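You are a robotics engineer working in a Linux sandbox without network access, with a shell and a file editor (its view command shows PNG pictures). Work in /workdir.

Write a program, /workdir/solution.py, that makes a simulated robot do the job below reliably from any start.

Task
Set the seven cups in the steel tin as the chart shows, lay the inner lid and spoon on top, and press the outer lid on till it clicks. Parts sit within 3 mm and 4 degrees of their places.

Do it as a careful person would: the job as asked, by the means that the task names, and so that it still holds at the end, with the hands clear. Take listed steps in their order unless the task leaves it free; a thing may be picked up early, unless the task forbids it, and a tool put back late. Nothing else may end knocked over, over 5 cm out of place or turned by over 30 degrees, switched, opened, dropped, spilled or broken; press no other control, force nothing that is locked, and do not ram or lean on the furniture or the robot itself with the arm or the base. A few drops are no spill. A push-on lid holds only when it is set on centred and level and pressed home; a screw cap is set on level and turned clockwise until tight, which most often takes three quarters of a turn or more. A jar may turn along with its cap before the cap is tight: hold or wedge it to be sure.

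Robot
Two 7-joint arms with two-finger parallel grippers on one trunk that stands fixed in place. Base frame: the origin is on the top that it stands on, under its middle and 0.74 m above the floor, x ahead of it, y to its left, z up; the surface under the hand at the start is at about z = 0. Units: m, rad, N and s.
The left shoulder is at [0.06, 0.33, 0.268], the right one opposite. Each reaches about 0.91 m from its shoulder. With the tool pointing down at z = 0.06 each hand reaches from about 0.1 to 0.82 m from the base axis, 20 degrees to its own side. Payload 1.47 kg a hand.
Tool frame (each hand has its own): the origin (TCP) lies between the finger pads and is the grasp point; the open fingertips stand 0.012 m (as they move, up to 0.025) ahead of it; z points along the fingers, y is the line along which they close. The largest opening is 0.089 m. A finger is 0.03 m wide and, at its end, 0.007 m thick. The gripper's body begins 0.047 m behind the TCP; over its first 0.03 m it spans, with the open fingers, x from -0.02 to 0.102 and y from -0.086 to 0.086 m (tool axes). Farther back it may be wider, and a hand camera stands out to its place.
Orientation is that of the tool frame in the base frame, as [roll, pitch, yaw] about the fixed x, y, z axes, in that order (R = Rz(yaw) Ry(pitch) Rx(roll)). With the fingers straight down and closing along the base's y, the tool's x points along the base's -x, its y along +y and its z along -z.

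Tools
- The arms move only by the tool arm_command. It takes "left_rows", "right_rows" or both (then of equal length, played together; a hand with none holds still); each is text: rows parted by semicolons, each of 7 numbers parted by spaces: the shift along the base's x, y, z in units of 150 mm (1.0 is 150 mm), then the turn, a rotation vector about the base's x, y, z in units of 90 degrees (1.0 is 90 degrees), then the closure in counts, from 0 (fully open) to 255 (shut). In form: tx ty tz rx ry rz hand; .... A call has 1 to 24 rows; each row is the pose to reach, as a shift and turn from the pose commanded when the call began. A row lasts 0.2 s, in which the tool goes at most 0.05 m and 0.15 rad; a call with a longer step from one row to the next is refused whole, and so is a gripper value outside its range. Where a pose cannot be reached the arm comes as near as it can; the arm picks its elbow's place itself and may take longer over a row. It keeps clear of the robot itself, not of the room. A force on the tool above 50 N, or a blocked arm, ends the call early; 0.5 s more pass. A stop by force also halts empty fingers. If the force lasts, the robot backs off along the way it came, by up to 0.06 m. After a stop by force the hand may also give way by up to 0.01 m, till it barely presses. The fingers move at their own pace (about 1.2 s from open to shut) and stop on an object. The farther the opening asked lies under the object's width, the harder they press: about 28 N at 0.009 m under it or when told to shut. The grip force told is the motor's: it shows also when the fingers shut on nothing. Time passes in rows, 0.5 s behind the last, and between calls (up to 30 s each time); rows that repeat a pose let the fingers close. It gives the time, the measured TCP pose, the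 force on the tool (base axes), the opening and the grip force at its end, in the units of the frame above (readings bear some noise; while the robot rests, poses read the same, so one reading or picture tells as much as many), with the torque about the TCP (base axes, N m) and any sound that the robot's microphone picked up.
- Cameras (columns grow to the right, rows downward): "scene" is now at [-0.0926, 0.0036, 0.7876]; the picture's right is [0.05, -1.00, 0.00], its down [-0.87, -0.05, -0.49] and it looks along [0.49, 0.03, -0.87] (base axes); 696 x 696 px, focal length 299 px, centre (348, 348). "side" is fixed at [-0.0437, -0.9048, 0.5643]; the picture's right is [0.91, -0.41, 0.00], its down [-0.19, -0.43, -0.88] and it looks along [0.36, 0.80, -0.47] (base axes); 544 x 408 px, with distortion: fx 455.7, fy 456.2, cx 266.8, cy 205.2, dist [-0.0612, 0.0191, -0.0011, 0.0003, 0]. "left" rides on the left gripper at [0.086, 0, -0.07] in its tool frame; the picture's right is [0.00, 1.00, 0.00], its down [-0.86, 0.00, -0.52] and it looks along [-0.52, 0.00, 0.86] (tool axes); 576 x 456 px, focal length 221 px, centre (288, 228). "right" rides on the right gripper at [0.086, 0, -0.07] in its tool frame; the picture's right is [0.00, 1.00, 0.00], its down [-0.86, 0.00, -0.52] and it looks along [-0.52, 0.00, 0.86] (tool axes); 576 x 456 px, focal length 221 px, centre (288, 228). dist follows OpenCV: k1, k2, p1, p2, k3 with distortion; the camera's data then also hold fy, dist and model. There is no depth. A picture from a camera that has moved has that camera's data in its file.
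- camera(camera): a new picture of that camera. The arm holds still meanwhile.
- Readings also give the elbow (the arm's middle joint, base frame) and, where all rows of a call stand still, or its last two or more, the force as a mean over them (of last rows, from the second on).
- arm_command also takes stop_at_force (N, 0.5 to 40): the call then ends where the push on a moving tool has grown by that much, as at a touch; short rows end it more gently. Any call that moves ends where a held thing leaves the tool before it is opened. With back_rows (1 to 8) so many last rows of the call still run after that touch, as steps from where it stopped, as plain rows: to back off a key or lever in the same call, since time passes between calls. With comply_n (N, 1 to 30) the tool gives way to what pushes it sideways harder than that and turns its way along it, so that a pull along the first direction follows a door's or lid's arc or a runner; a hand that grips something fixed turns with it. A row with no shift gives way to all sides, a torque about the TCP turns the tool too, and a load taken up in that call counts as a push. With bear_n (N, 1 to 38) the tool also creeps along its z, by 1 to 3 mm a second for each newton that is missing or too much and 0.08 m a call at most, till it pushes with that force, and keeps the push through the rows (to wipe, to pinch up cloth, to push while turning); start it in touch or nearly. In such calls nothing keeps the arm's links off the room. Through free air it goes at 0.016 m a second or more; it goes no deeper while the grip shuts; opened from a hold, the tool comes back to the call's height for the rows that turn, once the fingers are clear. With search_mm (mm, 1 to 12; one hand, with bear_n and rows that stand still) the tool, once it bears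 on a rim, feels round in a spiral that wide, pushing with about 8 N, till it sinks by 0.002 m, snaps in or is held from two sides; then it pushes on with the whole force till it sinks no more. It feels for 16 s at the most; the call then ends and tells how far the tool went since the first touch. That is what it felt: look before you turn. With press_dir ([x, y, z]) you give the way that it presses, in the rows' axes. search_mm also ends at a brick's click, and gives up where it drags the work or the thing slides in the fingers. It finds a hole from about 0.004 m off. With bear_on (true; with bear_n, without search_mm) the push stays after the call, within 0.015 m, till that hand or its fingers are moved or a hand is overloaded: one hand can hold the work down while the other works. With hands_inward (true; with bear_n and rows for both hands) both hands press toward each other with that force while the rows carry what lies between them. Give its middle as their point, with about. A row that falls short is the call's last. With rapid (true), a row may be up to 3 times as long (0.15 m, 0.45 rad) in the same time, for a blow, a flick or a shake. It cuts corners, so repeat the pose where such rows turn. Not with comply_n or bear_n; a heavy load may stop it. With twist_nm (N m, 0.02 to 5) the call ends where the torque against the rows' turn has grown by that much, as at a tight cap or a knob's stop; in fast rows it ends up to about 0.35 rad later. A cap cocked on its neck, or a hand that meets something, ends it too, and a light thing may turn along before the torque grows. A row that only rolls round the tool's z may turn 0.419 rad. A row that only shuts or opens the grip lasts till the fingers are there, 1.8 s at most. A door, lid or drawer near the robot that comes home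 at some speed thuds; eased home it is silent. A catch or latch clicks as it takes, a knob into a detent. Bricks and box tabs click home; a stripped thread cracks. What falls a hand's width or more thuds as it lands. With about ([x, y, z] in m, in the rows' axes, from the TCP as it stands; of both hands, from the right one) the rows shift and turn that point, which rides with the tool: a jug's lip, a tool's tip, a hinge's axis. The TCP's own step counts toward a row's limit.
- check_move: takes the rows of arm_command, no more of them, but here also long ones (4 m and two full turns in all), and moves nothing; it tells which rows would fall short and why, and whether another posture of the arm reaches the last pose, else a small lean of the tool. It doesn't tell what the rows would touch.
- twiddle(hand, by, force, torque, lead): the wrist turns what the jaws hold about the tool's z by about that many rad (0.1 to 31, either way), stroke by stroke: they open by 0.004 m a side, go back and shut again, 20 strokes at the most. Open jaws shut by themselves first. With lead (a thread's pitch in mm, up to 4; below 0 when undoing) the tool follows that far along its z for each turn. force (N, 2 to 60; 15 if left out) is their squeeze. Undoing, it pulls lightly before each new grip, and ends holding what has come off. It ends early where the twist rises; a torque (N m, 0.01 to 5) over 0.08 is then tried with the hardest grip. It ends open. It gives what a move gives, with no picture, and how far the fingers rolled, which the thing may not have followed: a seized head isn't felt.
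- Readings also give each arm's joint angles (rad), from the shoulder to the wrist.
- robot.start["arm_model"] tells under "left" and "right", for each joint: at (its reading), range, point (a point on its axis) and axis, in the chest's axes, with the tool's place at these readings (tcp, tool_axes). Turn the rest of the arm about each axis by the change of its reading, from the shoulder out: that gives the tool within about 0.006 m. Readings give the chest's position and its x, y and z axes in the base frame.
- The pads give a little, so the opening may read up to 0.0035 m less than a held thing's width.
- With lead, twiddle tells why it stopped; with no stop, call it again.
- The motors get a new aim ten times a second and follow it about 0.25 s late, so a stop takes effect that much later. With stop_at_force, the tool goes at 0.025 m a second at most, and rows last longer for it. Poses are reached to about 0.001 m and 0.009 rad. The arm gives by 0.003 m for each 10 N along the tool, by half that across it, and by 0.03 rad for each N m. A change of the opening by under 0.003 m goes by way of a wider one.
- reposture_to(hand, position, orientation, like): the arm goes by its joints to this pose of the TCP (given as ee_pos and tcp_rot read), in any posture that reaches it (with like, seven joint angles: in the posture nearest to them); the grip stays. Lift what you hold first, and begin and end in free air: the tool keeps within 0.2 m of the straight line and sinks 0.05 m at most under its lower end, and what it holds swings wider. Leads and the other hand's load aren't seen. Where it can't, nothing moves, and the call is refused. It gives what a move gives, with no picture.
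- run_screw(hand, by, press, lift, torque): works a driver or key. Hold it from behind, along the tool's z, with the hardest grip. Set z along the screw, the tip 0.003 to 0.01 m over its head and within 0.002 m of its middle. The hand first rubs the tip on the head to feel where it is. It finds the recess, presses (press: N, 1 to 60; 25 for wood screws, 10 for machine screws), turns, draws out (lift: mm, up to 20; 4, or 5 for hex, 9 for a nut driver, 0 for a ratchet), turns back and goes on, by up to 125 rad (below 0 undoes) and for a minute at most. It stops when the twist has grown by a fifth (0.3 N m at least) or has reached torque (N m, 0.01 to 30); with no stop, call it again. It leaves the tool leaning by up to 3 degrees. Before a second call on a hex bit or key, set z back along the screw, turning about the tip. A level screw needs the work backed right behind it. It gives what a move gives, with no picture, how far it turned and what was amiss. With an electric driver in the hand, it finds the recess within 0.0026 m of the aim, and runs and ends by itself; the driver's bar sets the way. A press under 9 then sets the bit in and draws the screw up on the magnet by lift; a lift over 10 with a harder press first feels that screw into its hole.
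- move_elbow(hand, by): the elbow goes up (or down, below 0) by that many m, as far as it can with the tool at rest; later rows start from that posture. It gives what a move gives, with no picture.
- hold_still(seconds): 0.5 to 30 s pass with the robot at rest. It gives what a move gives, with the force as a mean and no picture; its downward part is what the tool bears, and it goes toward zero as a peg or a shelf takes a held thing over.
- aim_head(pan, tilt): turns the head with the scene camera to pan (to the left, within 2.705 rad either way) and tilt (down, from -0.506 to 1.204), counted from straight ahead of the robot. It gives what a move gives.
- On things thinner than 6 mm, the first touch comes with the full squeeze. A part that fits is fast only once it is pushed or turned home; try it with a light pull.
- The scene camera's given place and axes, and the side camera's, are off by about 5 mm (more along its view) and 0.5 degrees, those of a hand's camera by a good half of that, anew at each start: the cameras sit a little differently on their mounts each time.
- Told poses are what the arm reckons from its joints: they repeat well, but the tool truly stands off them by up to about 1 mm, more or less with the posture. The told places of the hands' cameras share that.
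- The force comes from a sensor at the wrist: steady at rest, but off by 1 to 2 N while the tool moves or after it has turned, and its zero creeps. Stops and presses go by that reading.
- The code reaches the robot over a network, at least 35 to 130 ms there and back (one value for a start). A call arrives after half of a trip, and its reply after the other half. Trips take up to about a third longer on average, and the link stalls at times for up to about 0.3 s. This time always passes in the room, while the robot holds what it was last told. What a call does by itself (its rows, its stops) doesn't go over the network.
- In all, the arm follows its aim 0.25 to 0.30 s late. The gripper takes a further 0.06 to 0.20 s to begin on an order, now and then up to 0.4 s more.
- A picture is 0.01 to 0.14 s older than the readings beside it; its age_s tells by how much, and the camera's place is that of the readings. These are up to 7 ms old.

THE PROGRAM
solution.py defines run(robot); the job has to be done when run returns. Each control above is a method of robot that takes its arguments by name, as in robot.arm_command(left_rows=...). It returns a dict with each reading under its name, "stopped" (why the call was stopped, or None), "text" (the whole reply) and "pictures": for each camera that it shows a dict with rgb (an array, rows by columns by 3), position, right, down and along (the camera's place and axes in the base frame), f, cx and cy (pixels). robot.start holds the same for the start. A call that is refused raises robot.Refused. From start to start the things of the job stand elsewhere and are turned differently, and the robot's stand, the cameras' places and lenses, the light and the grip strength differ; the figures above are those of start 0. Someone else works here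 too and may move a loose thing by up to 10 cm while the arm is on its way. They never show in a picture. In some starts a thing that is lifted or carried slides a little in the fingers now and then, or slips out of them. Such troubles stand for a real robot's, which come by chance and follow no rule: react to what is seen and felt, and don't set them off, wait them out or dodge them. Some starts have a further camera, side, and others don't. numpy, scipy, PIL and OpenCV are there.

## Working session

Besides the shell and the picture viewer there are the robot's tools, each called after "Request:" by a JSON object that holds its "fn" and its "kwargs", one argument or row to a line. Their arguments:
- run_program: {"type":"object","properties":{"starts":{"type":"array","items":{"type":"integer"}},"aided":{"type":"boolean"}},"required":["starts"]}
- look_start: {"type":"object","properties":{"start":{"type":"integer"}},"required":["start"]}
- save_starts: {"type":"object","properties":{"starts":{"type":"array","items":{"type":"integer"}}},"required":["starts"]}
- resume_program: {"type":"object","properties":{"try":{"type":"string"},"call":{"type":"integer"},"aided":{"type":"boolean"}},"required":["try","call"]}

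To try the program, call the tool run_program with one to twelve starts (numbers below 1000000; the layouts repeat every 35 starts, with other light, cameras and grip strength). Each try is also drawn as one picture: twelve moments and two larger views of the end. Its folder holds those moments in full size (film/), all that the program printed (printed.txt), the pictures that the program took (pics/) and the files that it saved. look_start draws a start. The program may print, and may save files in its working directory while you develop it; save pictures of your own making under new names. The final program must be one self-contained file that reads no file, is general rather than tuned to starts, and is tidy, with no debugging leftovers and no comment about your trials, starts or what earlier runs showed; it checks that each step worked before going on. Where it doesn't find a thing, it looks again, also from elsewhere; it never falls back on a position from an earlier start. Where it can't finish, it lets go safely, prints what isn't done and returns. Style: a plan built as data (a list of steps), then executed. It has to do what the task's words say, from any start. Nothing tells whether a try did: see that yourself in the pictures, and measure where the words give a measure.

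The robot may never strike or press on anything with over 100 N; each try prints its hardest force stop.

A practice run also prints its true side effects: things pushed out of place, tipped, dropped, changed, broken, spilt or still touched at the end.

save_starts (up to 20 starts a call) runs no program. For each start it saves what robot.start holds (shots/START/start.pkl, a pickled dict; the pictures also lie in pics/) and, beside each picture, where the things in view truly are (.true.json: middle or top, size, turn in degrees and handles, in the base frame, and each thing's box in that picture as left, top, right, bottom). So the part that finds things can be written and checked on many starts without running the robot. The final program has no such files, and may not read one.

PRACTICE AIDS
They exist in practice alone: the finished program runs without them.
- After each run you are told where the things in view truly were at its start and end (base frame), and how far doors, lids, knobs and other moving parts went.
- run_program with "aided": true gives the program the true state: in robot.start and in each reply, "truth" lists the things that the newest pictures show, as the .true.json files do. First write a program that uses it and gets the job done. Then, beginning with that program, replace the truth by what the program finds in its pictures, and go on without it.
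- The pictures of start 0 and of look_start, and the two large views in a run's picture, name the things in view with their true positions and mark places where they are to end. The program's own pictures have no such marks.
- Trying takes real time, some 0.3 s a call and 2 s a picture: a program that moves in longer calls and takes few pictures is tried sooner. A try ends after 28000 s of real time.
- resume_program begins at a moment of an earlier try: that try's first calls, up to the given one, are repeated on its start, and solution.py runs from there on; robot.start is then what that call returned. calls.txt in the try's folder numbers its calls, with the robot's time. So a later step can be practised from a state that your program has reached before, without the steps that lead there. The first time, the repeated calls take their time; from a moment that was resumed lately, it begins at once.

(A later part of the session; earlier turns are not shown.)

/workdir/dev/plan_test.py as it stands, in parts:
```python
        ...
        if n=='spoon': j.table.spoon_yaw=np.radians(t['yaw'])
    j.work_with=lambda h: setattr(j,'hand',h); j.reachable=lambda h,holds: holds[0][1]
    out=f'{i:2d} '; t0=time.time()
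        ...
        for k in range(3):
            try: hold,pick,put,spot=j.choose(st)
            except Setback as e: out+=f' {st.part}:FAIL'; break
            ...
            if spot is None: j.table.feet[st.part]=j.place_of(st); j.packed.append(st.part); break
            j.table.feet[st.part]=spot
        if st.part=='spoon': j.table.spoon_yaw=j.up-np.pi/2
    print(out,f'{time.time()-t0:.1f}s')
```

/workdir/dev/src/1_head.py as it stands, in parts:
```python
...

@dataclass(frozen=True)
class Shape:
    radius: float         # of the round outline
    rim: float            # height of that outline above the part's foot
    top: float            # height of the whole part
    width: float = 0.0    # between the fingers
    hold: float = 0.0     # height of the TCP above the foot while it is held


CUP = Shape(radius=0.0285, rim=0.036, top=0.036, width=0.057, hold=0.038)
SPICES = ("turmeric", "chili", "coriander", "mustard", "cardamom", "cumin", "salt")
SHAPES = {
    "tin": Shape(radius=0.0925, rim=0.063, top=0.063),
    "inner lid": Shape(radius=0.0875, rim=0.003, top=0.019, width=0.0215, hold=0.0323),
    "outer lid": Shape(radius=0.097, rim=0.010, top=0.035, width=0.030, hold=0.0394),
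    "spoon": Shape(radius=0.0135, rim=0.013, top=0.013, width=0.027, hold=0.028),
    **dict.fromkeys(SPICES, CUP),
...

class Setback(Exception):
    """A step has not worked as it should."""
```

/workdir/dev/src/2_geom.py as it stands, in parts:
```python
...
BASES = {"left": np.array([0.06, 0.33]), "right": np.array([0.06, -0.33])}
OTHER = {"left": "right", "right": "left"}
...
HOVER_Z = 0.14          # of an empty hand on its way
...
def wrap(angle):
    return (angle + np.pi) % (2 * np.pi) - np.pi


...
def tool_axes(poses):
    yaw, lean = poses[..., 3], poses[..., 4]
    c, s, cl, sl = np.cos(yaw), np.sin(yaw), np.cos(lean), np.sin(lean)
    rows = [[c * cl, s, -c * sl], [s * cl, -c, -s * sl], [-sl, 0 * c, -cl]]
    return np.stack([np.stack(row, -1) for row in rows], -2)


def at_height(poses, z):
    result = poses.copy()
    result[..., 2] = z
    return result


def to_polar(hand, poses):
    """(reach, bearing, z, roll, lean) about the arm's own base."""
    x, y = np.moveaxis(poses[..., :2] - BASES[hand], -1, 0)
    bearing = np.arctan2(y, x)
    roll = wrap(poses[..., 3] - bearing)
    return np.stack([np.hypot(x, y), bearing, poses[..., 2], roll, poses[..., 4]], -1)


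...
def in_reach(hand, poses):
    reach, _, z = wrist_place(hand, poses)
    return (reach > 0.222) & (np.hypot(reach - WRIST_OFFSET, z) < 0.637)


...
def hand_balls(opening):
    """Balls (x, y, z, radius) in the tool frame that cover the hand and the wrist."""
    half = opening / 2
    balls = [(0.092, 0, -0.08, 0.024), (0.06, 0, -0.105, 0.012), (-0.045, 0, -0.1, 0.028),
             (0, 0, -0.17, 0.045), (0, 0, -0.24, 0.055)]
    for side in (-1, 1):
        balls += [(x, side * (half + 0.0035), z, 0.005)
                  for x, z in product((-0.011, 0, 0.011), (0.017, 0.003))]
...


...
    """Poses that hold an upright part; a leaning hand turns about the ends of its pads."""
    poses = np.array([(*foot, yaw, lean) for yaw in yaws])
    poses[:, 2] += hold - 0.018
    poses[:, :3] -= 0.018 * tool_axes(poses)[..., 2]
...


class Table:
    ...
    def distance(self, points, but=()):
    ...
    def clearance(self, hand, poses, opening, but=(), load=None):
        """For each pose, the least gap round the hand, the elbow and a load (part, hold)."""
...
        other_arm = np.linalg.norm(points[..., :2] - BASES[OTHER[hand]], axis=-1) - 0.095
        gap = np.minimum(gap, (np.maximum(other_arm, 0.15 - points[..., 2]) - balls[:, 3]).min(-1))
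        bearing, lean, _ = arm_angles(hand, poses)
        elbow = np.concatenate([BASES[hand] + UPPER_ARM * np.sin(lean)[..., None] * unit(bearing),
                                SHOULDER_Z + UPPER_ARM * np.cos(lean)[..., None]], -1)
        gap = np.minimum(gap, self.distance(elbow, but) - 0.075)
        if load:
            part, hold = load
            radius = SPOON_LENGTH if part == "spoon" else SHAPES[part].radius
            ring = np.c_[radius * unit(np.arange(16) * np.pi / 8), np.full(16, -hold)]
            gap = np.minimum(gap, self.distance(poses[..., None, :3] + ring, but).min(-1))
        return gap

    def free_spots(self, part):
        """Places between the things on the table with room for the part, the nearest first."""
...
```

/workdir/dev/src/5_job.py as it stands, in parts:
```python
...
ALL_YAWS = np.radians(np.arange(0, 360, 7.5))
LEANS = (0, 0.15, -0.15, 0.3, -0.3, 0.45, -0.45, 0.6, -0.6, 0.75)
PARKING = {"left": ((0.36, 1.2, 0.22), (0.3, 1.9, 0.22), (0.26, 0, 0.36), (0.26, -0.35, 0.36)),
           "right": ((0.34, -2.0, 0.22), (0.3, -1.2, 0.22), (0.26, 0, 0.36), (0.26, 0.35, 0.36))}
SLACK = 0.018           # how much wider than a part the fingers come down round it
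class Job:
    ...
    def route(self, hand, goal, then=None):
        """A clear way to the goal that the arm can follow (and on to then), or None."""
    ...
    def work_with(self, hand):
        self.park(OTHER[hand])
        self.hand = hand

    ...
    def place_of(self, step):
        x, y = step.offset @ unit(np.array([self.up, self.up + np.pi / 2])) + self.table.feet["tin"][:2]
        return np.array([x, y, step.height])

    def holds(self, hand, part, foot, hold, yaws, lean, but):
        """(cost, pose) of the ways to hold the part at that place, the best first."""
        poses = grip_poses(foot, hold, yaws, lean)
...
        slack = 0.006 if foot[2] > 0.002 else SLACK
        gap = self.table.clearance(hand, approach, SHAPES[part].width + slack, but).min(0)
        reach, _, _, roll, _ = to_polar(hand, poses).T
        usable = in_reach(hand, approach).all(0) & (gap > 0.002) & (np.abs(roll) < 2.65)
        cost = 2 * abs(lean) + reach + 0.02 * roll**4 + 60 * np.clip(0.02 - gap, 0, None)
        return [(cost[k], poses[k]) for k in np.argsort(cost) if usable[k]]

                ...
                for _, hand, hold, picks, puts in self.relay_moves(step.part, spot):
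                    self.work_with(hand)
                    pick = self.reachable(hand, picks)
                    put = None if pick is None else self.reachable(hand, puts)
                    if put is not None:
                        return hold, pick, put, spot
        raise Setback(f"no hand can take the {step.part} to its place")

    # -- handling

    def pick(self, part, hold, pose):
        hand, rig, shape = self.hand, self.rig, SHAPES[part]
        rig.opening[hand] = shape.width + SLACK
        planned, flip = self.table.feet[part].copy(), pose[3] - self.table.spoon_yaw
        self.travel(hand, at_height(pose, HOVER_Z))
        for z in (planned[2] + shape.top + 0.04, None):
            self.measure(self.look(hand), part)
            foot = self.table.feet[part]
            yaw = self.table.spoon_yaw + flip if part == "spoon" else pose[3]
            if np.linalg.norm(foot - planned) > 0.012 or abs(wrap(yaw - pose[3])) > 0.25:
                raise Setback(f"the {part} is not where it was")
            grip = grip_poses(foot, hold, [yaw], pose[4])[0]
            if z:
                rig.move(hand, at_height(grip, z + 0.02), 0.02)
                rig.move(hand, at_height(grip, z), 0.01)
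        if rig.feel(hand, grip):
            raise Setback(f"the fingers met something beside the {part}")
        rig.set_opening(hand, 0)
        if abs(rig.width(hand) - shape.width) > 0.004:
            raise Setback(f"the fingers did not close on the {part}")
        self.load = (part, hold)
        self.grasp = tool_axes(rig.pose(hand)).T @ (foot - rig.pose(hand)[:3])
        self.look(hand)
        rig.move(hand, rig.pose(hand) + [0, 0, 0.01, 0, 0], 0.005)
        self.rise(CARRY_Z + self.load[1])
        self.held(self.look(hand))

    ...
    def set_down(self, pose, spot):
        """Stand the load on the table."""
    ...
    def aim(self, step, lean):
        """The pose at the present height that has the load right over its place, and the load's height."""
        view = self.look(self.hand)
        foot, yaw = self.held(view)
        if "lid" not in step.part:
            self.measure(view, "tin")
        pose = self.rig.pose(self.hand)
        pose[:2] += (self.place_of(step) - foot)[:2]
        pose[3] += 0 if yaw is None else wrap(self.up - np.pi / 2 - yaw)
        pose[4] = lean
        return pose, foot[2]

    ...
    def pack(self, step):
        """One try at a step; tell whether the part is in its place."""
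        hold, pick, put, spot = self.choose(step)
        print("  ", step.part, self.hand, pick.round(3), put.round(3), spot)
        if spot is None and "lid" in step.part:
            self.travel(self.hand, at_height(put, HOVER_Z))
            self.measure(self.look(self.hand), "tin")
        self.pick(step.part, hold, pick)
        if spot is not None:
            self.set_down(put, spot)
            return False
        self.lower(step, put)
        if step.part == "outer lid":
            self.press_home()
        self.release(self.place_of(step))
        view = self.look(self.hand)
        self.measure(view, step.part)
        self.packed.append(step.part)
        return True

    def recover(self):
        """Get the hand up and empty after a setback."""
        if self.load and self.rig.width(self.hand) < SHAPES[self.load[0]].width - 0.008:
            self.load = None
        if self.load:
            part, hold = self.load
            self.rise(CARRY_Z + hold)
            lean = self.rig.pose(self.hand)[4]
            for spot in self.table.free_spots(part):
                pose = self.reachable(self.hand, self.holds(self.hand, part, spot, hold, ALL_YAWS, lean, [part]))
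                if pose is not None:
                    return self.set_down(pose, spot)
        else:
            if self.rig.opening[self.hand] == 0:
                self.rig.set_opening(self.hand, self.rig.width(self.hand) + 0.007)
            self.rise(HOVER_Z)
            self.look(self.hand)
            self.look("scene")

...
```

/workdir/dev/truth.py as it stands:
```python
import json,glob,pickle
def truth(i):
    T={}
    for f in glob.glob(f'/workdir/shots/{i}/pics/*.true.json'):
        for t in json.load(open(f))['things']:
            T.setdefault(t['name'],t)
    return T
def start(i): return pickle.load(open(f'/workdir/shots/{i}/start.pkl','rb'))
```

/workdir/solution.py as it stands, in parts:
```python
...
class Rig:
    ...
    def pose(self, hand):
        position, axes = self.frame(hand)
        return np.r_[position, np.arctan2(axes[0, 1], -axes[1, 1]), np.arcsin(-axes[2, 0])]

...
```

View /workdir/view/a.png

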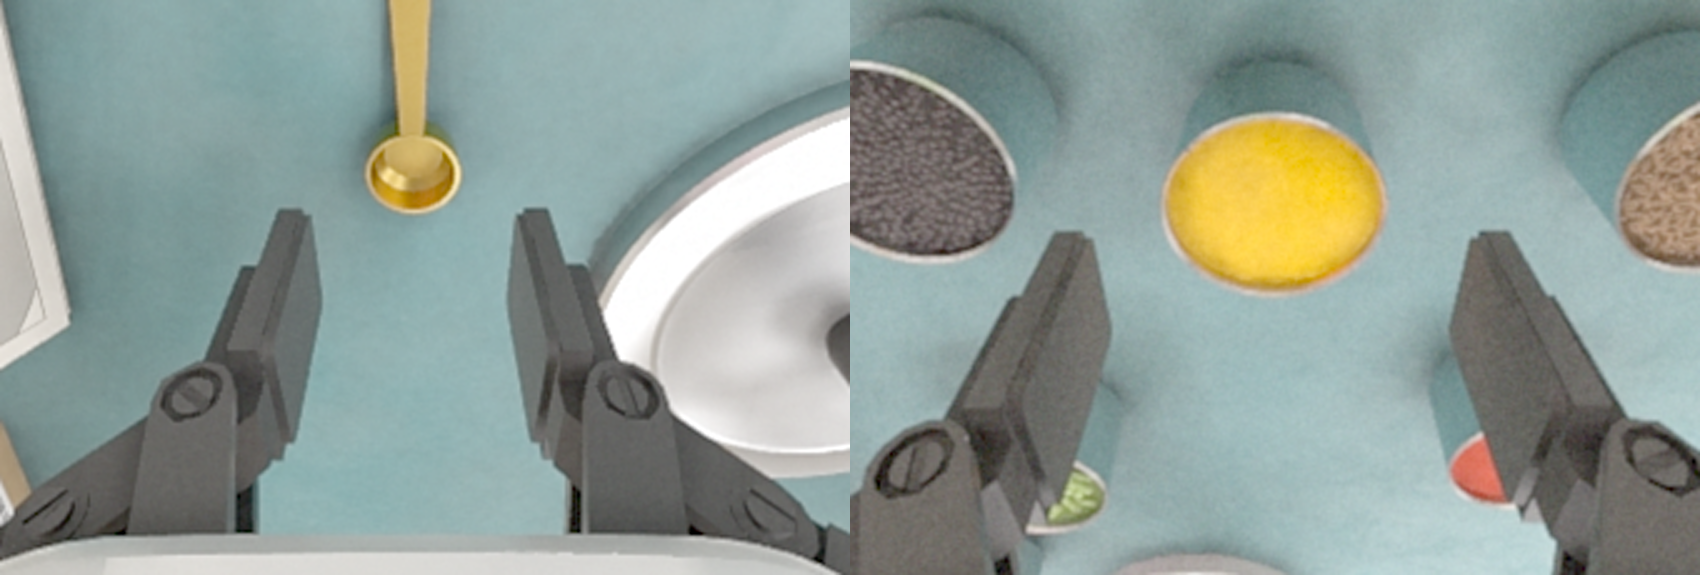

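```bash
cd /workdir/dev/src; python - <<'E'
g=open('2_geom.py').read()
g=g.replace('''        balls += [(0, side * (half + 0.011), -0.02, 0.014), (0, side * (half + 0.032), -0.06, 0.016),
                  (0, side * 0.028, -0.075, 0.032), (0, side * 0.02, -0.12, 0.04)]
    return np.array(balls)
''','''        balls += [(0, side * (half + out), z, radius) for out, z, radius in (
            (0.008, 0.002, 0.007), (0.008, -0.02, 0.013), (0.022, -0.036, 0.012), (0.035, -0.055, 0.013))]
        balls += [(0, side * 0.028, -0.075, 0.032), (0, side * 0.02, -0.12, 0.04)]
    return np.array(balls)


def hand_at(poses, opening):
    """Middles and radii of those balls for a hand at these poses."""
    balls = hand_balls(opening)
    return poses[..., None, :3] + balls[:, :3] @ np.swapaxes(tool_axes(poses), -1, -2), balls[:, 3]
''')
g=g.replace('''        balls = hand_balls(opening)
        points = poses[..., None, :3] + balls[:, :3] @ np.swapaxes(tool_axes(poses), -1, -2)
        gap = (self.distance(points, but) - balls[:, 3]).min(-1)
        other_arm = np.linalg.norm(points[..., :2] - BASES[OTHER[hand]], axis=-1) - 0.095
        gap = np.minimum(gap, (np.maximum(other_arm, 0.15 - points[..., 2]) - balls[:, 3]).min(-1))
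''','''        points, radii = hand_at(poses, opening)
        gap = (self.distance(points, but) - radii).min(-1)
''')
g=g.replace('''def grip_poses(foot, hold, yaws, lean):''','''def grip_poses(part, foot, hold, yaws, lean):''')
g=g.replace('''    poses[:, 2] += hold - 0.018
''','''    poses[:, 2] += hold - 0.018 + (0 if part in SPICES else 0.014 * abs(np.sin(lean)))
''')
open('2_geom.py','w').write(g)
h=open('1_head.py').read()
h=h.replace('''class Setback''','''@dataclass
class Move:
    """A way to carry a part. picks and puts list (cost, pose), the best first."""
    hand: str
    hold: float
    picks: list
    puts: list
    spot: np.ndarray = None     # a stop on the table, where the part cannot go straight to its place
    then: "Move" = None         # the move that goes on from there

    @property
    def cost(self):
        return sum(ways[0][0] for ways in (self.picks, self.puts) if ways) + (self.then.cost + 1 if self.then else 0)


class Setback''')
open('1_head.py','w').write(h)
j=open('5_job.py').read()
a=j.index('    def holds'); b=j.index('    # -- handling')
j=j[:a]+'''    def holds(self, hand, part, foot, hold, yaws, lean, extra=0.0, but=()):
        """(cost, pose) of the ways to hold the part at that place, the best first."""
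        poses = grip_poses(part, foot, hold, yaws, lean)
        approach = np.stack([at_height(poses, z) for z in np.linspace(poses[0, 2], HOVER_Z, 6)])
        opening = SHAPES[part].width + (0.007 if but else SLACK)
        gap = self.table.clearance(hand, approach, opening, [part, *but]).min(0)
        points, radii = hand_at(poses, opening)
        other_arm = (np.linalg.norm(points[..., :2] - BASES[OTHER[hand]], axis=-1) - radii).min(-1)
        reach, _, _, roll, _ = to_polar(hand, poses).T
        usable = in_reach(hand, approach).all(0) & (gap > 0.002) & (np.abs(roll) < 2.65)
        cost = (extra + abs(lean) + reach + 0.02 * roll**4 + 60 * np.clip(0.11 - other_arm, 0, None)
                + 60 * np.clip(0.02 - gap, 0, None) + 400 * np.clip(0.008 - gap, 0, None))
        return [(cost[k], poses[k]) for k in np.argsort(cost) if usable[k]]

    def final_moves(self, step):
        """Moves that end in the part's place; picks is empty where it has to be fetched first."""
        part, across = step.part, self.up - np.pi / 2
        if part == "spoon":
            yaws = [([self.table.spoon_yaw + turn], [across + turn], 2 * abs(np.sin(turn))) for turn in SPOON_TURNS]
        elif any(step.offset):
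            yaws = [(ALL_YAWS, self.up + np.arctan2(*step.offset[::-1]) + np.array([0, np.pi]), 0)]
        else:
            yaws = [(ALL_YAWS, ALL_YAWS, 0)]
        for hand, lean, (pick_yaws, put_yaws, extra) in product(BASES, LEANS[:3], yaws):
            extra += 15 * abs(lean) + 0.3 * (hand != self.hand)
            puts = self.holds(hand, part, self.place_of(step), step.hold, put_yaws, lean, extra, [part, *self.packed])
            if puts:
                yield Move(hand, step.hold, self.holds(hand, part, self.table.feet[part], step.hold, pick_yaws, lean), puts)

    def relay_moves(self, part, finals):
        """Moves to free spots from which a final move can go on, with a leaning hand if need be."""
        hold, foot, free = SHAPES[part].hold, self.table.feet[part], self.table.free_spots(part)
        yaws = self.table.spoon_yaw + SPOON_TURNS if part == "spoon" else ALL_YAWS
        for hand, lean in product(BASES, LEANS):
            picks = self.holds(hand, part, foot, hold, yaws, lean)
            for final in finals if picks else ():
                near = (spot for spot in free if all(
                    np.linalg.norm(spot[:2] - BASES[arm]) < 0.62 for arm in (hand, final.hand)))
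                for spot in islice(near, 3):
                    puts = self.holds(hand, part, spot, hold, ALL_YAWS, lean)
                    if puts:
                        yield Move(hand, hold, picks, puts, spot, Move(final.hand, final.hold, [], final.puts))

    def reachable(self, hand, ways):
        """The best of these poses that the arm says it can come to; ways is cut down to it."""
        self.work_with(hand)
        while ways and self.route(hand, at_height(ways[0][1], HOVER_Z), ways[0][1]) is None:
            ways[:] = [way for way in ways if abs(wrap(way[1][3] - ways[0][1][3])) > 0.35]
        return bool(ways)

    def choose(self, step):
        finals = sorted(self.final_moves(step), key=lambda move: move.puts[0][0])
        per_hand = [move for hand in BASES for move in islice((m for m in finals if m.hand == hand), 3)]
        moves = [move for move in finals if move.picks]
        if not moves or min(move.cost for move in moves) > 2:
            moves += self.relay_moves(step.part, per_hand)
        for move in sorted(moves, key=lambda move: move.cost):
            needs = [(move.then.hand, move.then.puts)] if move.then else []
            needs += [(move.hand, move.puts), (move.hand, move.picks)]
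            if all(ways for _, ways in needs) and all(self.reachable(*need) for need in needs):
                return move
        raise Setback(f"no hand can take the {step.part} to its place")

'''+j[b:]
j=j.replace('''        if not moves or min(move.cost for move in moves) > 2:
            moves += self.relay_moves(step.part, per_hand)
''','''        moves += self.relay_moves(step.part, per_hand)
''')
j=j.replace('grip_poses(foot, hold, [yaw]','grip_poses(part, foot, hold, [yaw]')
j=j.replace('''        hold, pick, put, spot = self.choose(step)
''','''        move = self.choose(step)
        hold, pick, put, spot = move.hold, move.picks[0][1], move.puts[0][1], move.spot
''')
j=j.replace('''                pose = self.reachable(self.hand, self.holds(self.hand, part, spot, hold, ALL_YAWS, lean, [part]))
                if pose is not None:
                    return self.set_down(pose, spot)''','''                ways = self.holds(self.hand, part, spot, hold, ALL_YAWS, lean)
                if self.reachable(self.hand, ways):
                    return self.set_down(ways[0][1], spot)''')
j=j.replace('PARKING = {','SPOON_TURNS = np.add.outer((0, np.pi), (0, 0.25, -0.25, 0.5, -0.5)).ravel()\nPARKING = {')
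j=j.replace('''        pose[3] += 0 if yaw is None''','''        pose[3] += 0 if yaw is None''')
open('5_job.py','w').write(j)
t=open('../plan_test.py').read()
t=t.replace("j.reachable=lambda h,holds: holds[0][1]","j.reachable=lambda h,holds: not j.work_with(h)").replace("try: hold,pick,put,spot=j.choose(st)","try: m=j.choose(st); pick,put,spot=m.picks[0][1],m.puts[0][1],m.spot").replace("            j.table.feet[st.part]=spot\n","            j.table.feet[st.part]=spot\n            if st.part=='spoon': j.table.spoon_yaw+=put[3]-pick[3]\n")
open('../plan_test.py','w').write(t)
E
cd /workdir; cat dev/src/*.py dev/aided.py > solution.py; python dev/plan_test.py
```

```text
Still running in the background as job /tmp/bash_jobs.1000/90d865ae3159 (pid 2159).
```

```bash
kill -- -$(cat /tmp/bash_jobs.1000/90d865ae3159/pid); cd /workdir/dev/src; python - <<'E'
j=open('5_job.py').read()
a=j.index('    def relay_moves'); b=j.index('    def reachable')
j=j[:a]+'''    def relay_moves(self, part, finals):
        """Moves to free spots from which a final move can go on, with a leaning hand if need be."""
        hold, foot, free = SHAPES[part].hold, self.table.feet[part], self.table.free_spots(part)
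        yaws = self.table.spoon_yaw + SPOON_TURNS if part == "spoon" else ALL_YAWS
        for hand, lean in product(BASES, LEANS):
            picks = self.holds(hand, part, foot, hold, yaws, lean)
            for last in BASES if picks else ():
                near = (spot for spot in free if all(np.linalg.norm(spot[:2] - BASES[arm]) < 0.62 for arm in (hand, last)))
                for spot in islice(near, 0, 9, 4):
                    puts = self.holds(hand, part, spot, hold, ALL_YAWS[::3], lean)
                    yield from (Move(hand, hold, picks, puts, spot, Move(last, final.hold, [], final.puts))
                                for final in finals if puts and final.hand == last)

    def moves(self, step):
        """All moves for a step, the safest first."""
        finals = list(self.final_moves(step))
        direct = sorted((move for move in finals if move.picks), key=lambda move: move.cost)
        yield from (move for move in direct if move.cost < 2.2)
        yield from sorted([*direct, *self.relay_moves(step.part, finals)], key=lambda move: move.cost)

'''+j[b:]
a=j.index('        finals = sorted(self.final_moves'); b=j.index('            needs = [(move.then')
j=j[:a]+'        for move in self.moves(step):\n'+j[b:]
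open('5_job.py','w').write(j)
E
cd /workdir; cat dev/src/*.py dev/aided.py > solution.py; OMP_NUM_THREADS=1 timeout 500 python -u dev/plan_test.py
```

```text
 0  turm:r chil:r cumi:r must:r salt:r+0.45(9)> salt:r card:l cori:l inne:l spoo:l oute:r 2.4s
 1  turm:l chil:l cumi:r must:r salt:r+0.45> salt:r card:r cori:r+0.15> cori:r inne:l spoo:l oute:l 4.3s
 2  turm:r chil:l cumi:r must:r> must:l salt:r card:r cori:r+0.45> cori:r inne:l spoo:l(10)> spoo:l oute:l 3.3s
 3  turm:r chil:r+0.30> chil:r cumi:r must:r salt:r card:r cori:r+0.45> cori:r inne:l spoo:l(11) oute:l+0.15> oute:l 4.6s
 4  turm:l chil:r cumi:l must:l salt:l card:l cori:l inne:l spoo:l oute:r 3.2s
 5  turm:r chil:r cumi:r must:l salt:l card:l cori:r inne:l spoo:l oute:l 2.9s
 6  turm:r chil:r cumi:r must:r> must:l salt:r card:r+0.15> card:l cori:r+0.45> cori:r inne:r spoo:l oute:r 3.9s
 7  turm:r chil:r cumi:r must:r salt:r card:r+0.45> card:r cori:l inne:l spoo:l oute:r 2.8s
 8  turm:r chil:r+0.30> chil:r cumi:r must:r salt:l card:r+0.45> card:r cori:r inne:l spoo:r+0.15(5) oute:r 2.1s
 9  turm:r chil:r+0.15> chil:r cumi:r must:r salt:r card:r+0.30> card:r cori:r+0.45> cori:r inne:l spoo:l oute:r 4.1s
10  turm:r chil:r+0.15> chil:r cumi:r must:r salt:r card:r cori:l inne:l spoo:r oute:l 2.7s
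11  turm:r chil:r+0.45> chil:r cumi:r must:r salt:r+0.30> salt:r card:r cori:l inne:l spoo:l oute:r 3.5s
12  turm:r chil:r cumi:r must:r salt:r card:l cori:l inne:l spoo:l(7) oute:r 3.4s
13  turm:r chil:r cumi:r+0.45> cumi:r must:r salt:r card:l cori:l inne:l spoo:l oute:l 3.0s
14  turm:r chil:r+0.30> chil:r cumi:r must:r+0.15 salt:r card:r+0.15 cori:r inne:r spoo:l oute:r 1.8s
15  turm:r chil:r cumi:l must:r salt:r card:r cori:r+0.60> cori:r inne:l spoo:l oute:r 2.4s
16  turm:r+0.45> turm:r chil:r cumi:r must:r salt:r card:r cori:r inne:l spoo:l(12) oute:r 3.9s
17  turm:r chil:r cumi:r must:r salt:l card:l cori:l inne:l spoo:l oute:l 3.5s
18  turm:r chil:r cumi:r must:l salt:l card:l cori:l inne:l spoo:l> spoo:r oute:l 3.9s
19  turm:r chil:r cumi:r+0.45> cumi:r must:r salt:l(7) card:r+0.45> card:r cori:r inne:l spoo:l oute:l 3.9s
20  turm:r chil:r cumi:r must:r+0.30> must:r salt:r card:r cori:l inne:l spoo:l oute:l 2.8s
21  turm:r chil:r cumi:l must:r salt:r+0.45> salt:r card:r cori:r inne:l spoo:l oute:l 2.5s
22  turm:r chil:r cumi:r must:r+0.45> must:l salt:r+0.15> salt:r card:r cori:r inne:l+0.15 spoo:l oute:l 2.2s
23  turm:l chil:l cumi:l must:l salt:l card:r cori:r inne:l spoo:l oute:r 2.3s
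24  turm:r chil:r+0.30> chil:r cumi:r must:r salt:r card:r cori:l inne:l spoo:l(11) oute:l 2.4s
25  turm:r chil:r cumi:r+0.45> cumi:r must:r salt:r card:r+0.45> card:r cori:l inne:l spoo:l oute:l 2.8s
26  turm:r chil:r cumi:r must:r+0.15> must:r salt:r card:l cori:r inne:l spoo:l oute:r 2.2s
27  turm:r chil:r cumi:r must:r salt:r card:r+0.30> card:r cori:r inne:l spoo:l oute:l 2.8s
28  turm:l chil:r cumi:r+0.15> cumi:r must:l salt:r card:r> card:l cori:r> cori:l inne:l spoo:l(5) oute:l 3.2s
29  turm:l chil:l cumi:l must:l salt:l card:r+0.45> card:r cori:r inne:l spoo:l oute:r 2.9s
30  turm:r+0.30> turm:r chil:l cumi:r must:r salt:r card:r+0.45> card:r cori:r inne:l+0.15 spoo:l oute:l 3.4s
31  turm:r chil:r cumi:r must:l salt:r+0.30> salt:r card:r+0.15> card:r cori:l inne:l+0.15 spoo:l(6) oute:l 2.4s
32  turm:r chil:r cumi:l must:l salt:r+0.15> salt:r card:r cori:r+0.15> cori:r inne:l spoo:r(10)> spoo:r oute:l 4.3s
33  turm:r chil:r cumi:r must:l salt:l card:l cori:l+0.15(12)> cori:r inne:l spoo:l(10) oute:r 2.2s
34  turm:r chil:r cumi:r must:r salt:r+0.30> salt:r card:r+0.30> card:r cori:r inne:l spoo:l(5) oute:l 2.2sbash: kill: (-2159) - No such process
```

```bash
cd /workdir; cat >> dev/aided.py <<'E'
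import builtins, traceback
def print(*a):
    with open('log.txt','a') as f: builtins.print(*a,file=f)
_run=run
def run(robot):
    t=time.time()
    try: _run(robot)
    except Exception: print(traceback.format_exc()[-1500:]); builtins.print('EXC')
    print('real',round(time.time()-t))
E
cat dev/src/*.py dev/aided.py > solution.py
```

```text
(no output)
```

Request:
{"fn": "run_program", "kwargs": {
  "starts": [28,19,8,15,2,33],
  "aided": true
}}

```text
start 28: the program ran to its end; ended at 311 s after 313 calls; force stops 0; side effects: none; picture: runs/012_start28/film.png
truly, at the start (base frame, m): steel spice tin middle [0.14, -0.153, 0.032], turned -89.0 degrees; turmeric cup middle [0.325, -0.217, 0.018], turned -157.0 degrees; chili cup middle [0.424, -0.55, 0.018], turned -52.0 degrees; coriander cup middle [0.426, -0.453, 0.018], turned 75.0 degrees; mustard seed cup middle [0.209, -0.304, 0.018], turned -115.0 degrees; cardamom cup middle [0.335, -0.316, 0.018], turned -157.0 degrees; cumin cup middle [0.249, -0.408, 0.018], turned 70.0 degrees; salt cup middle [0.229, -0.56, 0.018], turned -91.0 degrees; inner lid middle [0.296, 0.34, 0.01], turned -171.0 degrees; brass spoon middle [0.45, 0.168, 0.007], turned 88.0 degrees; outer lid middle [0.213, 0.086, 0.018], turned -64.0 degrees; leaflet middle [0.599, -0.026, 0.133], turned -86.0 degrees; orange panel middle [0.28, -1.079, 0.064], turned -90.0 degrees
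truly, at the end (base frame, m): steel spice tin middle [0.14, -0.153, 0.032], turned -89.0 degrees; turmeric cup middle [0.141, -0.153, 0.022], turned -165.0 degrees; chili cup middle [0.2, -0.152, 0.022], turned -14.0 degrees; coriander cup middle [0.426, -0.453, 0.018], turned 75.0 degrees; mustard seed cup middle [0.209, -0.304, 0.018], turned -115.0 degrees; cardamom cup middle [0.335, -0.316, 0.018], turned -157.0 degrees; cumin cup middle [0.111, -0.102, 0.022], turned 24.0 degrees; salt cup middle [0.229, -0.56, 0.018], turned -91.0 degrees; inner lid middle [0.296, 0.34, 0.01], turned -171.0 degrees; brass spoon middle [0.45, 0.168, 0.007], turned 88.0 degrees; outer lid middle [0.213, 0.086, 0.018], turned -64.0 degrees

start 19: the program ran to its end; ended at 396 s after 321 calls; force stops 0; side effects: dabba cardamom on the floor; picture: runs/012_start19/film.png
truly, at the start (base frame, m): steel spice tin middle [0.333, 0.121, 0.032], turned -136.0 degrees; turmeric cup middle [0.154, -0.114, 0.018], turned -40.0 degrees; chili cup middle [0.02, 0.183, 0.018], turned 44.0 degrees; coriander cup middle [0.286, -0.054, 0.018], turned -137.0 degrees; mustard seed cup middle [0.149, 0.031, 0.018], turned 117.0 degrees; cardamom cup middle [-0.029, -0.226, 0.018], turned 157.0 degrees; cumin cup middle [0.104, -0.21, 0.018], turned -62.0 degrees; salt cup middle [0.017, -0.117, 0.018], turned -6.0 degrees; inner lid middle [0.75, 0.403, 0.01], turned 46.0 degrees; brass spoon middle [0.563, 0.149, 0.007], turned 57.0 degrees; outer lid middle [0.472, 0.341, 0.018], turned -102.0 degrees; leaflet middle [0.611, -0.034, 0.133], turned -133.0 degrees; spice chart middle [0.309, -0.346, 0.133], turned -134.0 degrees
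truly, at the end (base frame, m): steel spice tin middle [0.333, 0.121, 0.032], turned -136.0 degrees; turmeric cup middle [0.332, 0.121, 0.022], turned -47.0 degrees; chili cup middle [0.377, 0.081, 0.022], turned 53.0 degrees; coriander cup middle [0.286, -0.054, 0.018], turned -138.0 degrees; mustard seed cup middle [0.276, 0.105, 0.022], turned 59.0 degrees; cardamom cup middle [0.243, 2.403, -0.712], turned -114.0 degrees; cumin cup middle [0.346, 0.178, 0.022], turned -69.0 degrees; salt cup middle [0.389, 0.138, 0.022], turned 135.0 degrees; inner lid middle [0.75, 0.403, 0.01], turned 46.0 degrees; brass spoon middle [0.563, 0.149, 0.007], turned 57.0 degrees; outer lid middle [0.472, 0.341, 0.018], turned -102.0 degrees; spice chart middle [0.316, -0.353, 0.133], turned -136.0 degrees

start 8: the program ran to its end; ended at 783 s after 715 calls; force stops 0; side effects: none; picture: runs/012_start8/film.png
truly, at the start (base frame, m): steel spice tin middle [0.278, -0.133, 0.032], turned -87.0 degrees; turmeric cup middle [0.303, -0.517, 0.018], turned 80.0 degrees; chili cup middle [0.18, -0.422, 0.018], turned -162.0 degrees; coriander cup middle [0.491, -0.31, 0.018], turned -162.0 degrees; mustard seed cup middle [0.427, -0.489, 0.018], turned -97.0 degrees; cardamom cup middle [0.077, -0.213, 0.018], turned -58.0 degrees; cumin cup middle [0.358, -0.401, 0.018], turned -145.0 degrees; salt cup middle [0.27, -0.305, 0.018], turned -45.0 degrees; inner lid middle [0.364, 0.318, 0.01], turned 89.0 degrees; brass spoon middle [0.413, -0.107, 0.007], turned -75.0 degrees; outer lid middle [0.27, 0.1, 0.018], turned 5.0 degrees; spice chart middle [0.586, -0.513, 0.133], turned -87.0 degrees; leaflet middle [0.581, -0.018, 0.133], turned -86.0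 degrees
truly, at the end (base frame, m): steel spice tin middle [0.278, -0.136, 0.032], turned -88.0 degrees; turmeric cup middle [0.278, -0.135, 0.022], turned 162.0 degrees; chili cup middle [0.338, -0.132, 0.022], turned -110.0 degrees; coriander cup middle [0.312, -0.185, 0.022], turned 61.0 degrees; mustard seed cup middle [0.253, -0.19, 0.022], turned 2.0 degrees; cumin cup middle [0.248, -0.086, 0.022], turned -13.0 degrees; salt cup middle [0.305, -0.082, 0.022], turned -89.0 degrees; inner lid middle [0.279, -0.135, 0.05], turned 21.0 degrees; brass spoon middle [0.229, -0.139, 0.05], turned -86.0 degrees; outer lid middle [0.278, -0.136, 0.071], turned 27.0 degrees; leaflet middle [0.581, -0.018, 0.133], turned -86.0 degrees

start 15: the program ran to its end; ended at 649 s after 558 calls; force stops 1, the hardest at 50 N; side effects: none; picture: runs/012_start15/film.png
truly, at the start (base frame, m): steel spice tin middle [0.228, 0.045, 0.032], turned -24.0 degrees; turmeric cup middle [0.381, -0.274, 0.018], turned 180.0 degrees; chili cup middle [0.326, -0.17, 0.018], turned 143.0 degrees; coriander cup middle [0.062, -0.23, 0.018], turned 89.0 degrees; mustard seed cup middle [0.4, -0.374, 0.018], turned 172.0 degrees; cardamom cup middle [0.407, -0.068, 0.018], turned -177.0 degrees; cumin cup middle [0.152, -0.157, 0.018], turned -151.0 degrees; salt cup middle [0.296, -0.312, 0.018], turned -104.0 degrees; inner lid middle [0.257, 0.533, 0.01], turned -142.0 degrees; brass spoon middle [0.39, 0.191, 0.007], turned -93.0 degrees; outer lid middle [0.248, 0.289, 0.018], turned -90.0 degrees; leaflet middle [0.542, 0.207, 0.133], turned -91.0 degrees; spice chart middle [0.559, -0.225, 0.133], turned -90.0 degrees; steelware carton middle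 [0.58, 0.545, 0.08], turned -88.0 degrees
truly, at the end (base frame, m): steel spice tin middle [0.229, 0.046, 0.032], turned -23.0 degrees; turmeric cup middle [0.229, 0.047, 0.022], turned -150.0 degrees; chili cup middle [0.288, 0.047, 0.022], turned 118.0 degrees; coriander cup middle [0.258, -0.005, 0.022], turned 21.0 degrees; mustard seed cup middle [0.2, -0.005, 0.022], turned -98.0 degrees; cardamom cup middle [0.17, 0.046, 0.022], turned -145.0 degrees; cumin cup middle [0.2, 0.099, 0.022], turned -136.0 degrees; salt cup middle [0.26, 0.098, 0.022], turned -52.0 degrees; inner lid middle [0.229, 0.046, 0.05], turned 112.0 degrees; brass spoon middle [0.18, 0.047, 0.05], turned -90.0 degrees; outer lid middle [0.229, 0.046, 0.071], turned -53.0 degrees; orange panel middle [0.23, -0.879, 0.064], turned -90.0 degrees; steelware carton middle [0.58, 0.545, 0.08], turned -88.0 degrees

start 2: the program ran to its end; ended at 149 s after 152 calls; force stops 0; side effects: none; picture: runs/012_start2/film.png
truly, at the start (base frame, m): steel spice tin middle [0.277, -0.16, 0.032], turned -98.0 degrees; turmeric cup middle [0.351, -0.446, 0.018], turned -159.0 degrees; chili cup middle [0.252, -0.335, 0.018], turned -157.0 degrees; coriander cup middle [0.051, -0.437, 0.018], turned -122.0 degrees; mustard seed cup middle [0.226, -0.6, 0.018], turned -107.0 degrees; cardamom cup middle [0.426, -0.335, 0.018], turned -38.0 degrees; cumin cup middle [0.426, -0.201, 0.018], turned 178.0 degrees; salt cup middle [0.426, -0.568, 0.018], turned 164.0 degrees; inner lid middle [0.34, 0.335, 0.01], turned -87.0 degrees; brass spoon middle [0.464, -0.101, 0.007], turned -125.0 degrees; outer lid middle [0.33, 0.083, 0.018], turned -97.0 degrees; leaflet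 middle [0.614, -0.061, 0.133], turned -90.0 degrees; orange panel middle [0.28, -1.079, 0.064], turned -90.0 degrees
truly, at the end (base frame, m): steel spice tin middle [0.277, -0.16, 0.032], turned -98.0 degrees; turmeric cup middle [0.278, -0.16, 0.022], turned -99.0 degrees; chili cup middle [0.252, -0.335, 0.018], turned -157.0 degrees; coriander cup middle [0.051, -0.437, 0.018], turned -122.0 degrees; mustard seed cup middle [0.226, -0.6, 0.018], turned -107.0 degrees; cardamom cup middle [0.426, -0.335, 0.018], turned -38.0 degrees; cumin cup middle [0.426, -0.201, 0.018], turned 178.0 degrees; salt cup middle [0.426, -0.568, 0.018], turned 164.0 degrees; inner lid middle [0.34, 0.335, 0.01], turned -87.0 degrees; brass spoon middle [0.464, -0.101, 0.007], turned -125.0 degrees; outer lid middle [0.33, 0.083, 0.018], turned -97.0 degrees

start 33: the program ran to its end; ended at 770 s after 728 calls; force stops 0; side effects: none; picture: runs/012_start33/film.png
truly, at the start (base frame, m): steel spice tin middle [0.25, 0.005, 0.032], turned -90.0 degrees; turmeric cup middle [0.288, -0.36, 0.018], turned -77.0 degrees; chili cup middle [0.386, -0.481, 0.018], turned -144.0 degrees; coriander cup middle [0.099, 0.058, 0.018], turned -120.0 degrees; mustard seed cup middle [0.059, -0.148, 0.018], turned 63.0 degrees; cardamom cup middle [0.199, -0.327, 0.018], turned -106.0 degrees; cumin cup middle [0.363, -0.175, 0.018], turned 144.0 degrees; salt cup middle [0.249, -0.204, 0.018], turned -106.0 degrees; inner lid middle [0.27, 0.496, 0.01], turned 60.0 degrees; brass spoon middle [0.395, -0.08, 0.007], turned -20.0 degrees; outer lid middle [0.252, 0.239, 0.018], turned -80.0 degrees; leaflet middle [0.55, 0.096, 0.133], turned -91.0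 degrees; spice chart middle [0.557, -0.277, 0.133], turned -93.0 degrees
truly, at the end (base frame, m): steel spice tin middle [0.256, 0.015, 0.032], turned -90.0 degrees; turmeric cup middle [0.256, 0.016, 0.022], turned -9.0 degrees; chili cup middle [0.315, 0.012, 0.022], turned -124.0 degrees; coriander cup middle [0.281, -0.039, 0.022], turned -102.0 degrees; mustard seed cup middle [0.223, -0.035, 0.022], turned 76.0 degrees; cardamom cup middle [0.196, 0.018, 0.022], turned -117.0 degrees; cumin cup middle [0.229, 0.067, 0.022], turned -128.0 degrees; salt cup middle [0.288, 0.065, 0.022], turned -162.0 degrees; inner lid middle [0.256, 0.016, 0.05], turned -37.0 degrees; brass spoon middle [0.206, 0.018, 0.05], turned -92.0 degrees; outer lid middle [0.256, 0.015, 0.071], turned -93.0 degrees; leaflet middle [0.55, 0.096, 0.133], turned -91.0 degrees; spice chart middle [0.557, -0.277, 0.133], turned -93.0 degrees; steelware carton middle [0.58, 0.495, 0.08], turned -88.0 degrees
```

```bash
cd /workdir; for s in 28 19 2; do echo "== $s"; cut -c1-140 runs/012_start$s/log.txt | uniq -c | grep -v "gap -\?0\.. True" | sed 's/^ *//' | head -60; done
```

```text
== 28
1    calibration views left 4
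1    calibration views right 4
1    turmeric left [ 0.325 -0.217  0.038  5.105  0.   ] [ 0.14  -0.153  0.042  4.974  0.   ] None
1    result turmeric [1. 0.] 0.004 140.3
1    chili right [ 0.424 -0.55   0.038  5.629  0.   ] [ 0.2   -0.153  0.042  0.     0.   ] None
1    result chili [60.  1.] 0.004 192.8
1    cumin right [ 0.251 -0.409  0.038  5.76   0.15 ] [ 0.302 -0.226  0.038  5.89   0.15 ] [ 0.3   -0.225 -0.   ]
1    cumin right [ 0.3   -0.225  0.038  6.152  0.   ] [ 0.11  -0.101  0.042  5.236  0.   ] None
1    result cumin [-29.  51.] 0.004 273.4
3       no left [ 0.54 -1.48  0.04  2.52  0.  ]
3       no left [ 0.65 -1.34  0.04  0.68  0.15]
3       no left [ 0.65 -1.34  0.04  1.07  0.15]
1    mustard left [ 0.212 -0.304  0.038  0.131  0.15 ] [ 0.112 -0.202  0.042  1.047  0.15 ] None
3       no left [ 0.65 -1.34  0.14  1.47  0.15]
1 284.0 mustard: no clear way for the left hand
3       no left [ 0.54 -1.48  0.04  2.52  0.  ]
3       no left [ 0.65 -1.34  0.04  0.68  0.15]
3       no left [ 0.65 -1.34  0.04  1.07  0.15]
1    mustard left [ 0.212 -0.304  0.038  0.131  0.15 ] [ 0.112 -0.202  0.042  1.047  0.15 ] None
3       no left [ 0.65 -1.34  0.14  1.47  0.15]
1 288.1 mustard: no clear way for the left hand
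3       no left [ 0.54 -1.48  0.04  2.52  0.  ]
3       no left [ 0.65 -1.34  0.04  0.68  0.15]
3       no left [ 0.65 -1.34  0.04  1.07  0.15]
1    mustard left [ 0.212 -0.304  0.038  0.131  0.15 ] [ 0.112 -0.202  0.042  1.047  0.15 ] None
3       no left [ 0.65 -1.34  0.14  1.47  0.15]
1 292.6 mustard: no clear way for the left hand
3       no left [ 0.54 -1.48  0.04  2.52  0.  ]
3       no left [ 0.65 -1.34  0.04  0.68  0.15]
3       no left [ 0.65 -1.34  0.04  1.07  0.15]
1    mustard left [ 0.212 -0.304  0.038  0.131  0.15 ] [ 0.112 -0.202  0.042  1.047  0.15 ] None
3       no left [ 0.65 -1.34  0.14  1.47  0.15]
1 297.1 mustard: no clear way for the left hand
3       no left [ 0.54 -1.48  0.04  2.52  0.  ]
3       no left [ 0.65 -1.34  0.04  0.68  0.15]
3       no left [ 0.65 -1.34  0.04  1.07  0.15]
1    mustard left [ 0.212 -0.304  0.038  0.131  0.15 ] [ 0.112 -0.202  0.042  1.047  0.15 ] None
3       no left [ 0.65 -1.34  0.14  1.47  0.15]
1 301.6 mustard: no clear way for the left hand
3       no left [ 0.54 -1.48  0.04  2.52  0.  ]
3       no left [ 0.65 -1.34  0.04  0.68  0.15]
3       no left [ 0.65 -1.34  0.04  1.07  0.15]
1    mustard left [ 0.212 -0.304  0.038  0.131  0.15 ] [ 0.112 -0.202  0.042  1.047  0.15 ] None
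3       no left [ 0.65 -1.34  0.14  1.47  0.15]
1 306.2 mustard: no clear way for the left hand
1 not done: mustard
1 real 269
== 19
1    calibration views left 4
1    calibration views right 4
1    turmeric right [ 0.154 -0.114  0.038  1.178  0.   ] [0.333 0.121 0.042 1.047 0.   ] None
1    result turmeric [-0.7 -0.7] 0.004 107.3
1    chili right [0.02  0.183 0.038 2.225 0.   ] [0.376 0.08  0.042 2.374 0.   ] None
1    result chili [59.4  1.8] 0.004 148.1
1    cumin right [ 0.104 -0.202  0.036  1.571  0.45 ] [ 0.203 -0.093  0.036  1.178  0.45 ] [ 0.2 -0.1 -0. ]
1    cumin right [ 0.2   -0.099  0.038  1.047  0.   ] [0.347 0.179 0.042 1.326 0.   ] None
1    result cumin [-30.2  50. ] 0.004 215.5
1    mustard right [0.149 0.031 0.038 1.309 0.   ] [0.276 0.105 0.042 0.279 0.   ] None
1    SLID 45 mustard [-1.3 -1.5  0.7] 0 0.0559
1    result mustard [-29.9 -51.1] 0.004 251.5
1       no left [ 0.45 -1.67  0.05 -0.56  0.  ]
1    salt left [ 0.017 -0.117  0.05   4.058  0.   ] [0.39  0.137 0.054 0.279 0.   ] None
1       no left [ 0.45 -1.67  0.14 -0.56  0.  ]
1    gap 8.4 True
1    result salt [28.5 51.1] 0.004 304.4
1    cardamom right [-0.037 -0.225  0.036  3.011  0.45 ] [ 0.15  -0.092  0.036  1.571  0.45 ] [ 0.15 -0.1  -0.  ]
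1 333.0 cardamom: no clear way for the right hand
1    cardamom right [-0.037 -0.225  0.036  3.011  0.45 ] [ 0.15  -0.092  0.036  1.571  0.45 ] [ 0.15 -0.1  -0.  ]
1 380.6 cardamom: the fingers did not close on the cardamom
1    MOVED 60 cardamom [-0.029 -0.226  0.   ] [ 0.243  2.403 -0.75 ] 89 384.7
1    MOVED 61 cardamom [ 0.243  2.403 -0.75 ] [ 0.243  2.403 -0.75 ] 89 385.9
1 385.9 cardamom: no hand can take the cardamom to its place
1    MOVED 62 cardamom [ 0.243  2.403 -0.75 ] [ 0.243  2.403 -0.75 ] 89 387.2
1    MOVED 63 cardamom [ 0.243  2.403 -0.75 ] [ 0.243  2.403 -0.75 ] 89 388.4
1 388.4 cardamom: no hand can take the cardamom to its place
1    MOVED 64 cardamom [ 0.243  2.403 -0.75 ] [ 0.243  2.403 -0.75 ] 89 389.8
1    MOVED 65 cardamom [ 0.243  2.403 -0.75 ] [ 0.243  2.403 -0.75 ] 89 391.0
1 391.0 cardamom: no hand can take the cardamom to its place
1    MOVED 66 cardamom [ 0.243  2.403 -0.75 ] [ 0.243  2.403 -0.75 ] 89 392.4
1    MOVED 67 cardamom [ 0.243  2.403 -0.75 ] [ 0.243  2.403 -0.75 ] 89 393.6
1 393.6 cardamom: no hand can take the cardamom to its place
1    MOVED 68 cardamom [ 0.243  2.403 -0.75 ] [ 0.243  2.403 -0.75 ] 89 394.9
1    MOVED 69 cardamom [ 0.243  2.403 -0.75 ] [ 0.243  2.403 -0.75 ] 89 396.1
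1 not done: cardamom
1 real 319
== 2
1    calibration views left 4
1    calibration views right 4
1    turmeric right [ 0.351 -0.446  0.038  5.89   0.   ] [ 0.277 -0.16   0.042  0.654  0.   ] None
1    result turmeric [1. 0.] 0.004 122.6
1    chili left [ 0.252 -0.335  0.038  4.974  0.   ] [ 0.336 -0.16   0.042  0.     0.   ] None
3       no left [ 0.69 -1.29  0.14 -0.02  0.  ]
1 131.0 chili: no clear way for the left hand
1    chili left [ 0.252 -0.335  0.038  4.974  0.   ] [ 0.336 -0.16   0.042  0.     0.   ] None
3       no left [ 0.69 -1.29  0.14 -0.02  0.  ]
1 133.6 chili: no clear way for the left hand
1    chili left [ 0.252 -0.335  0.038  4.974  0.   ] [ 0.336 -0.16   0.042  0.     0.   ] None
3       no left [ 0.69 -1.29  0.14 -0.02  0.  ]
1 136.7 chili: no clear way for the left hand
1    chili left [ 0.252 -0.335  0.038  4.974  0.   ] [ 0.336 -0.16   0.042  0.     0.   ] None
3       no left [ 0.69 -1.29  0.14 -0.02  0.  ]
1 139.8 chili: no clear way for the left hand
1    chili left [ 0.252 -0.335  0.038  4.974  0.   ] [ 0.336 -0.16   0.042  0.     0.   ] None
3       no left [ 0.69 -1.29  0.14 -0.02  0.  ]
1 142.8 chili: no clear way for the left hand
1    chili left [ 0.252 -0.335  0.038  4.974  0.   ] [ 0.336 -0.16   0.042  0.     0.   ] None
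3       no left [ 0.69 -1.29  0.14 -0.02  0.  ]
1 145.8 chili: no clear way for the left hand
1 not done: chili
1 real 122
```

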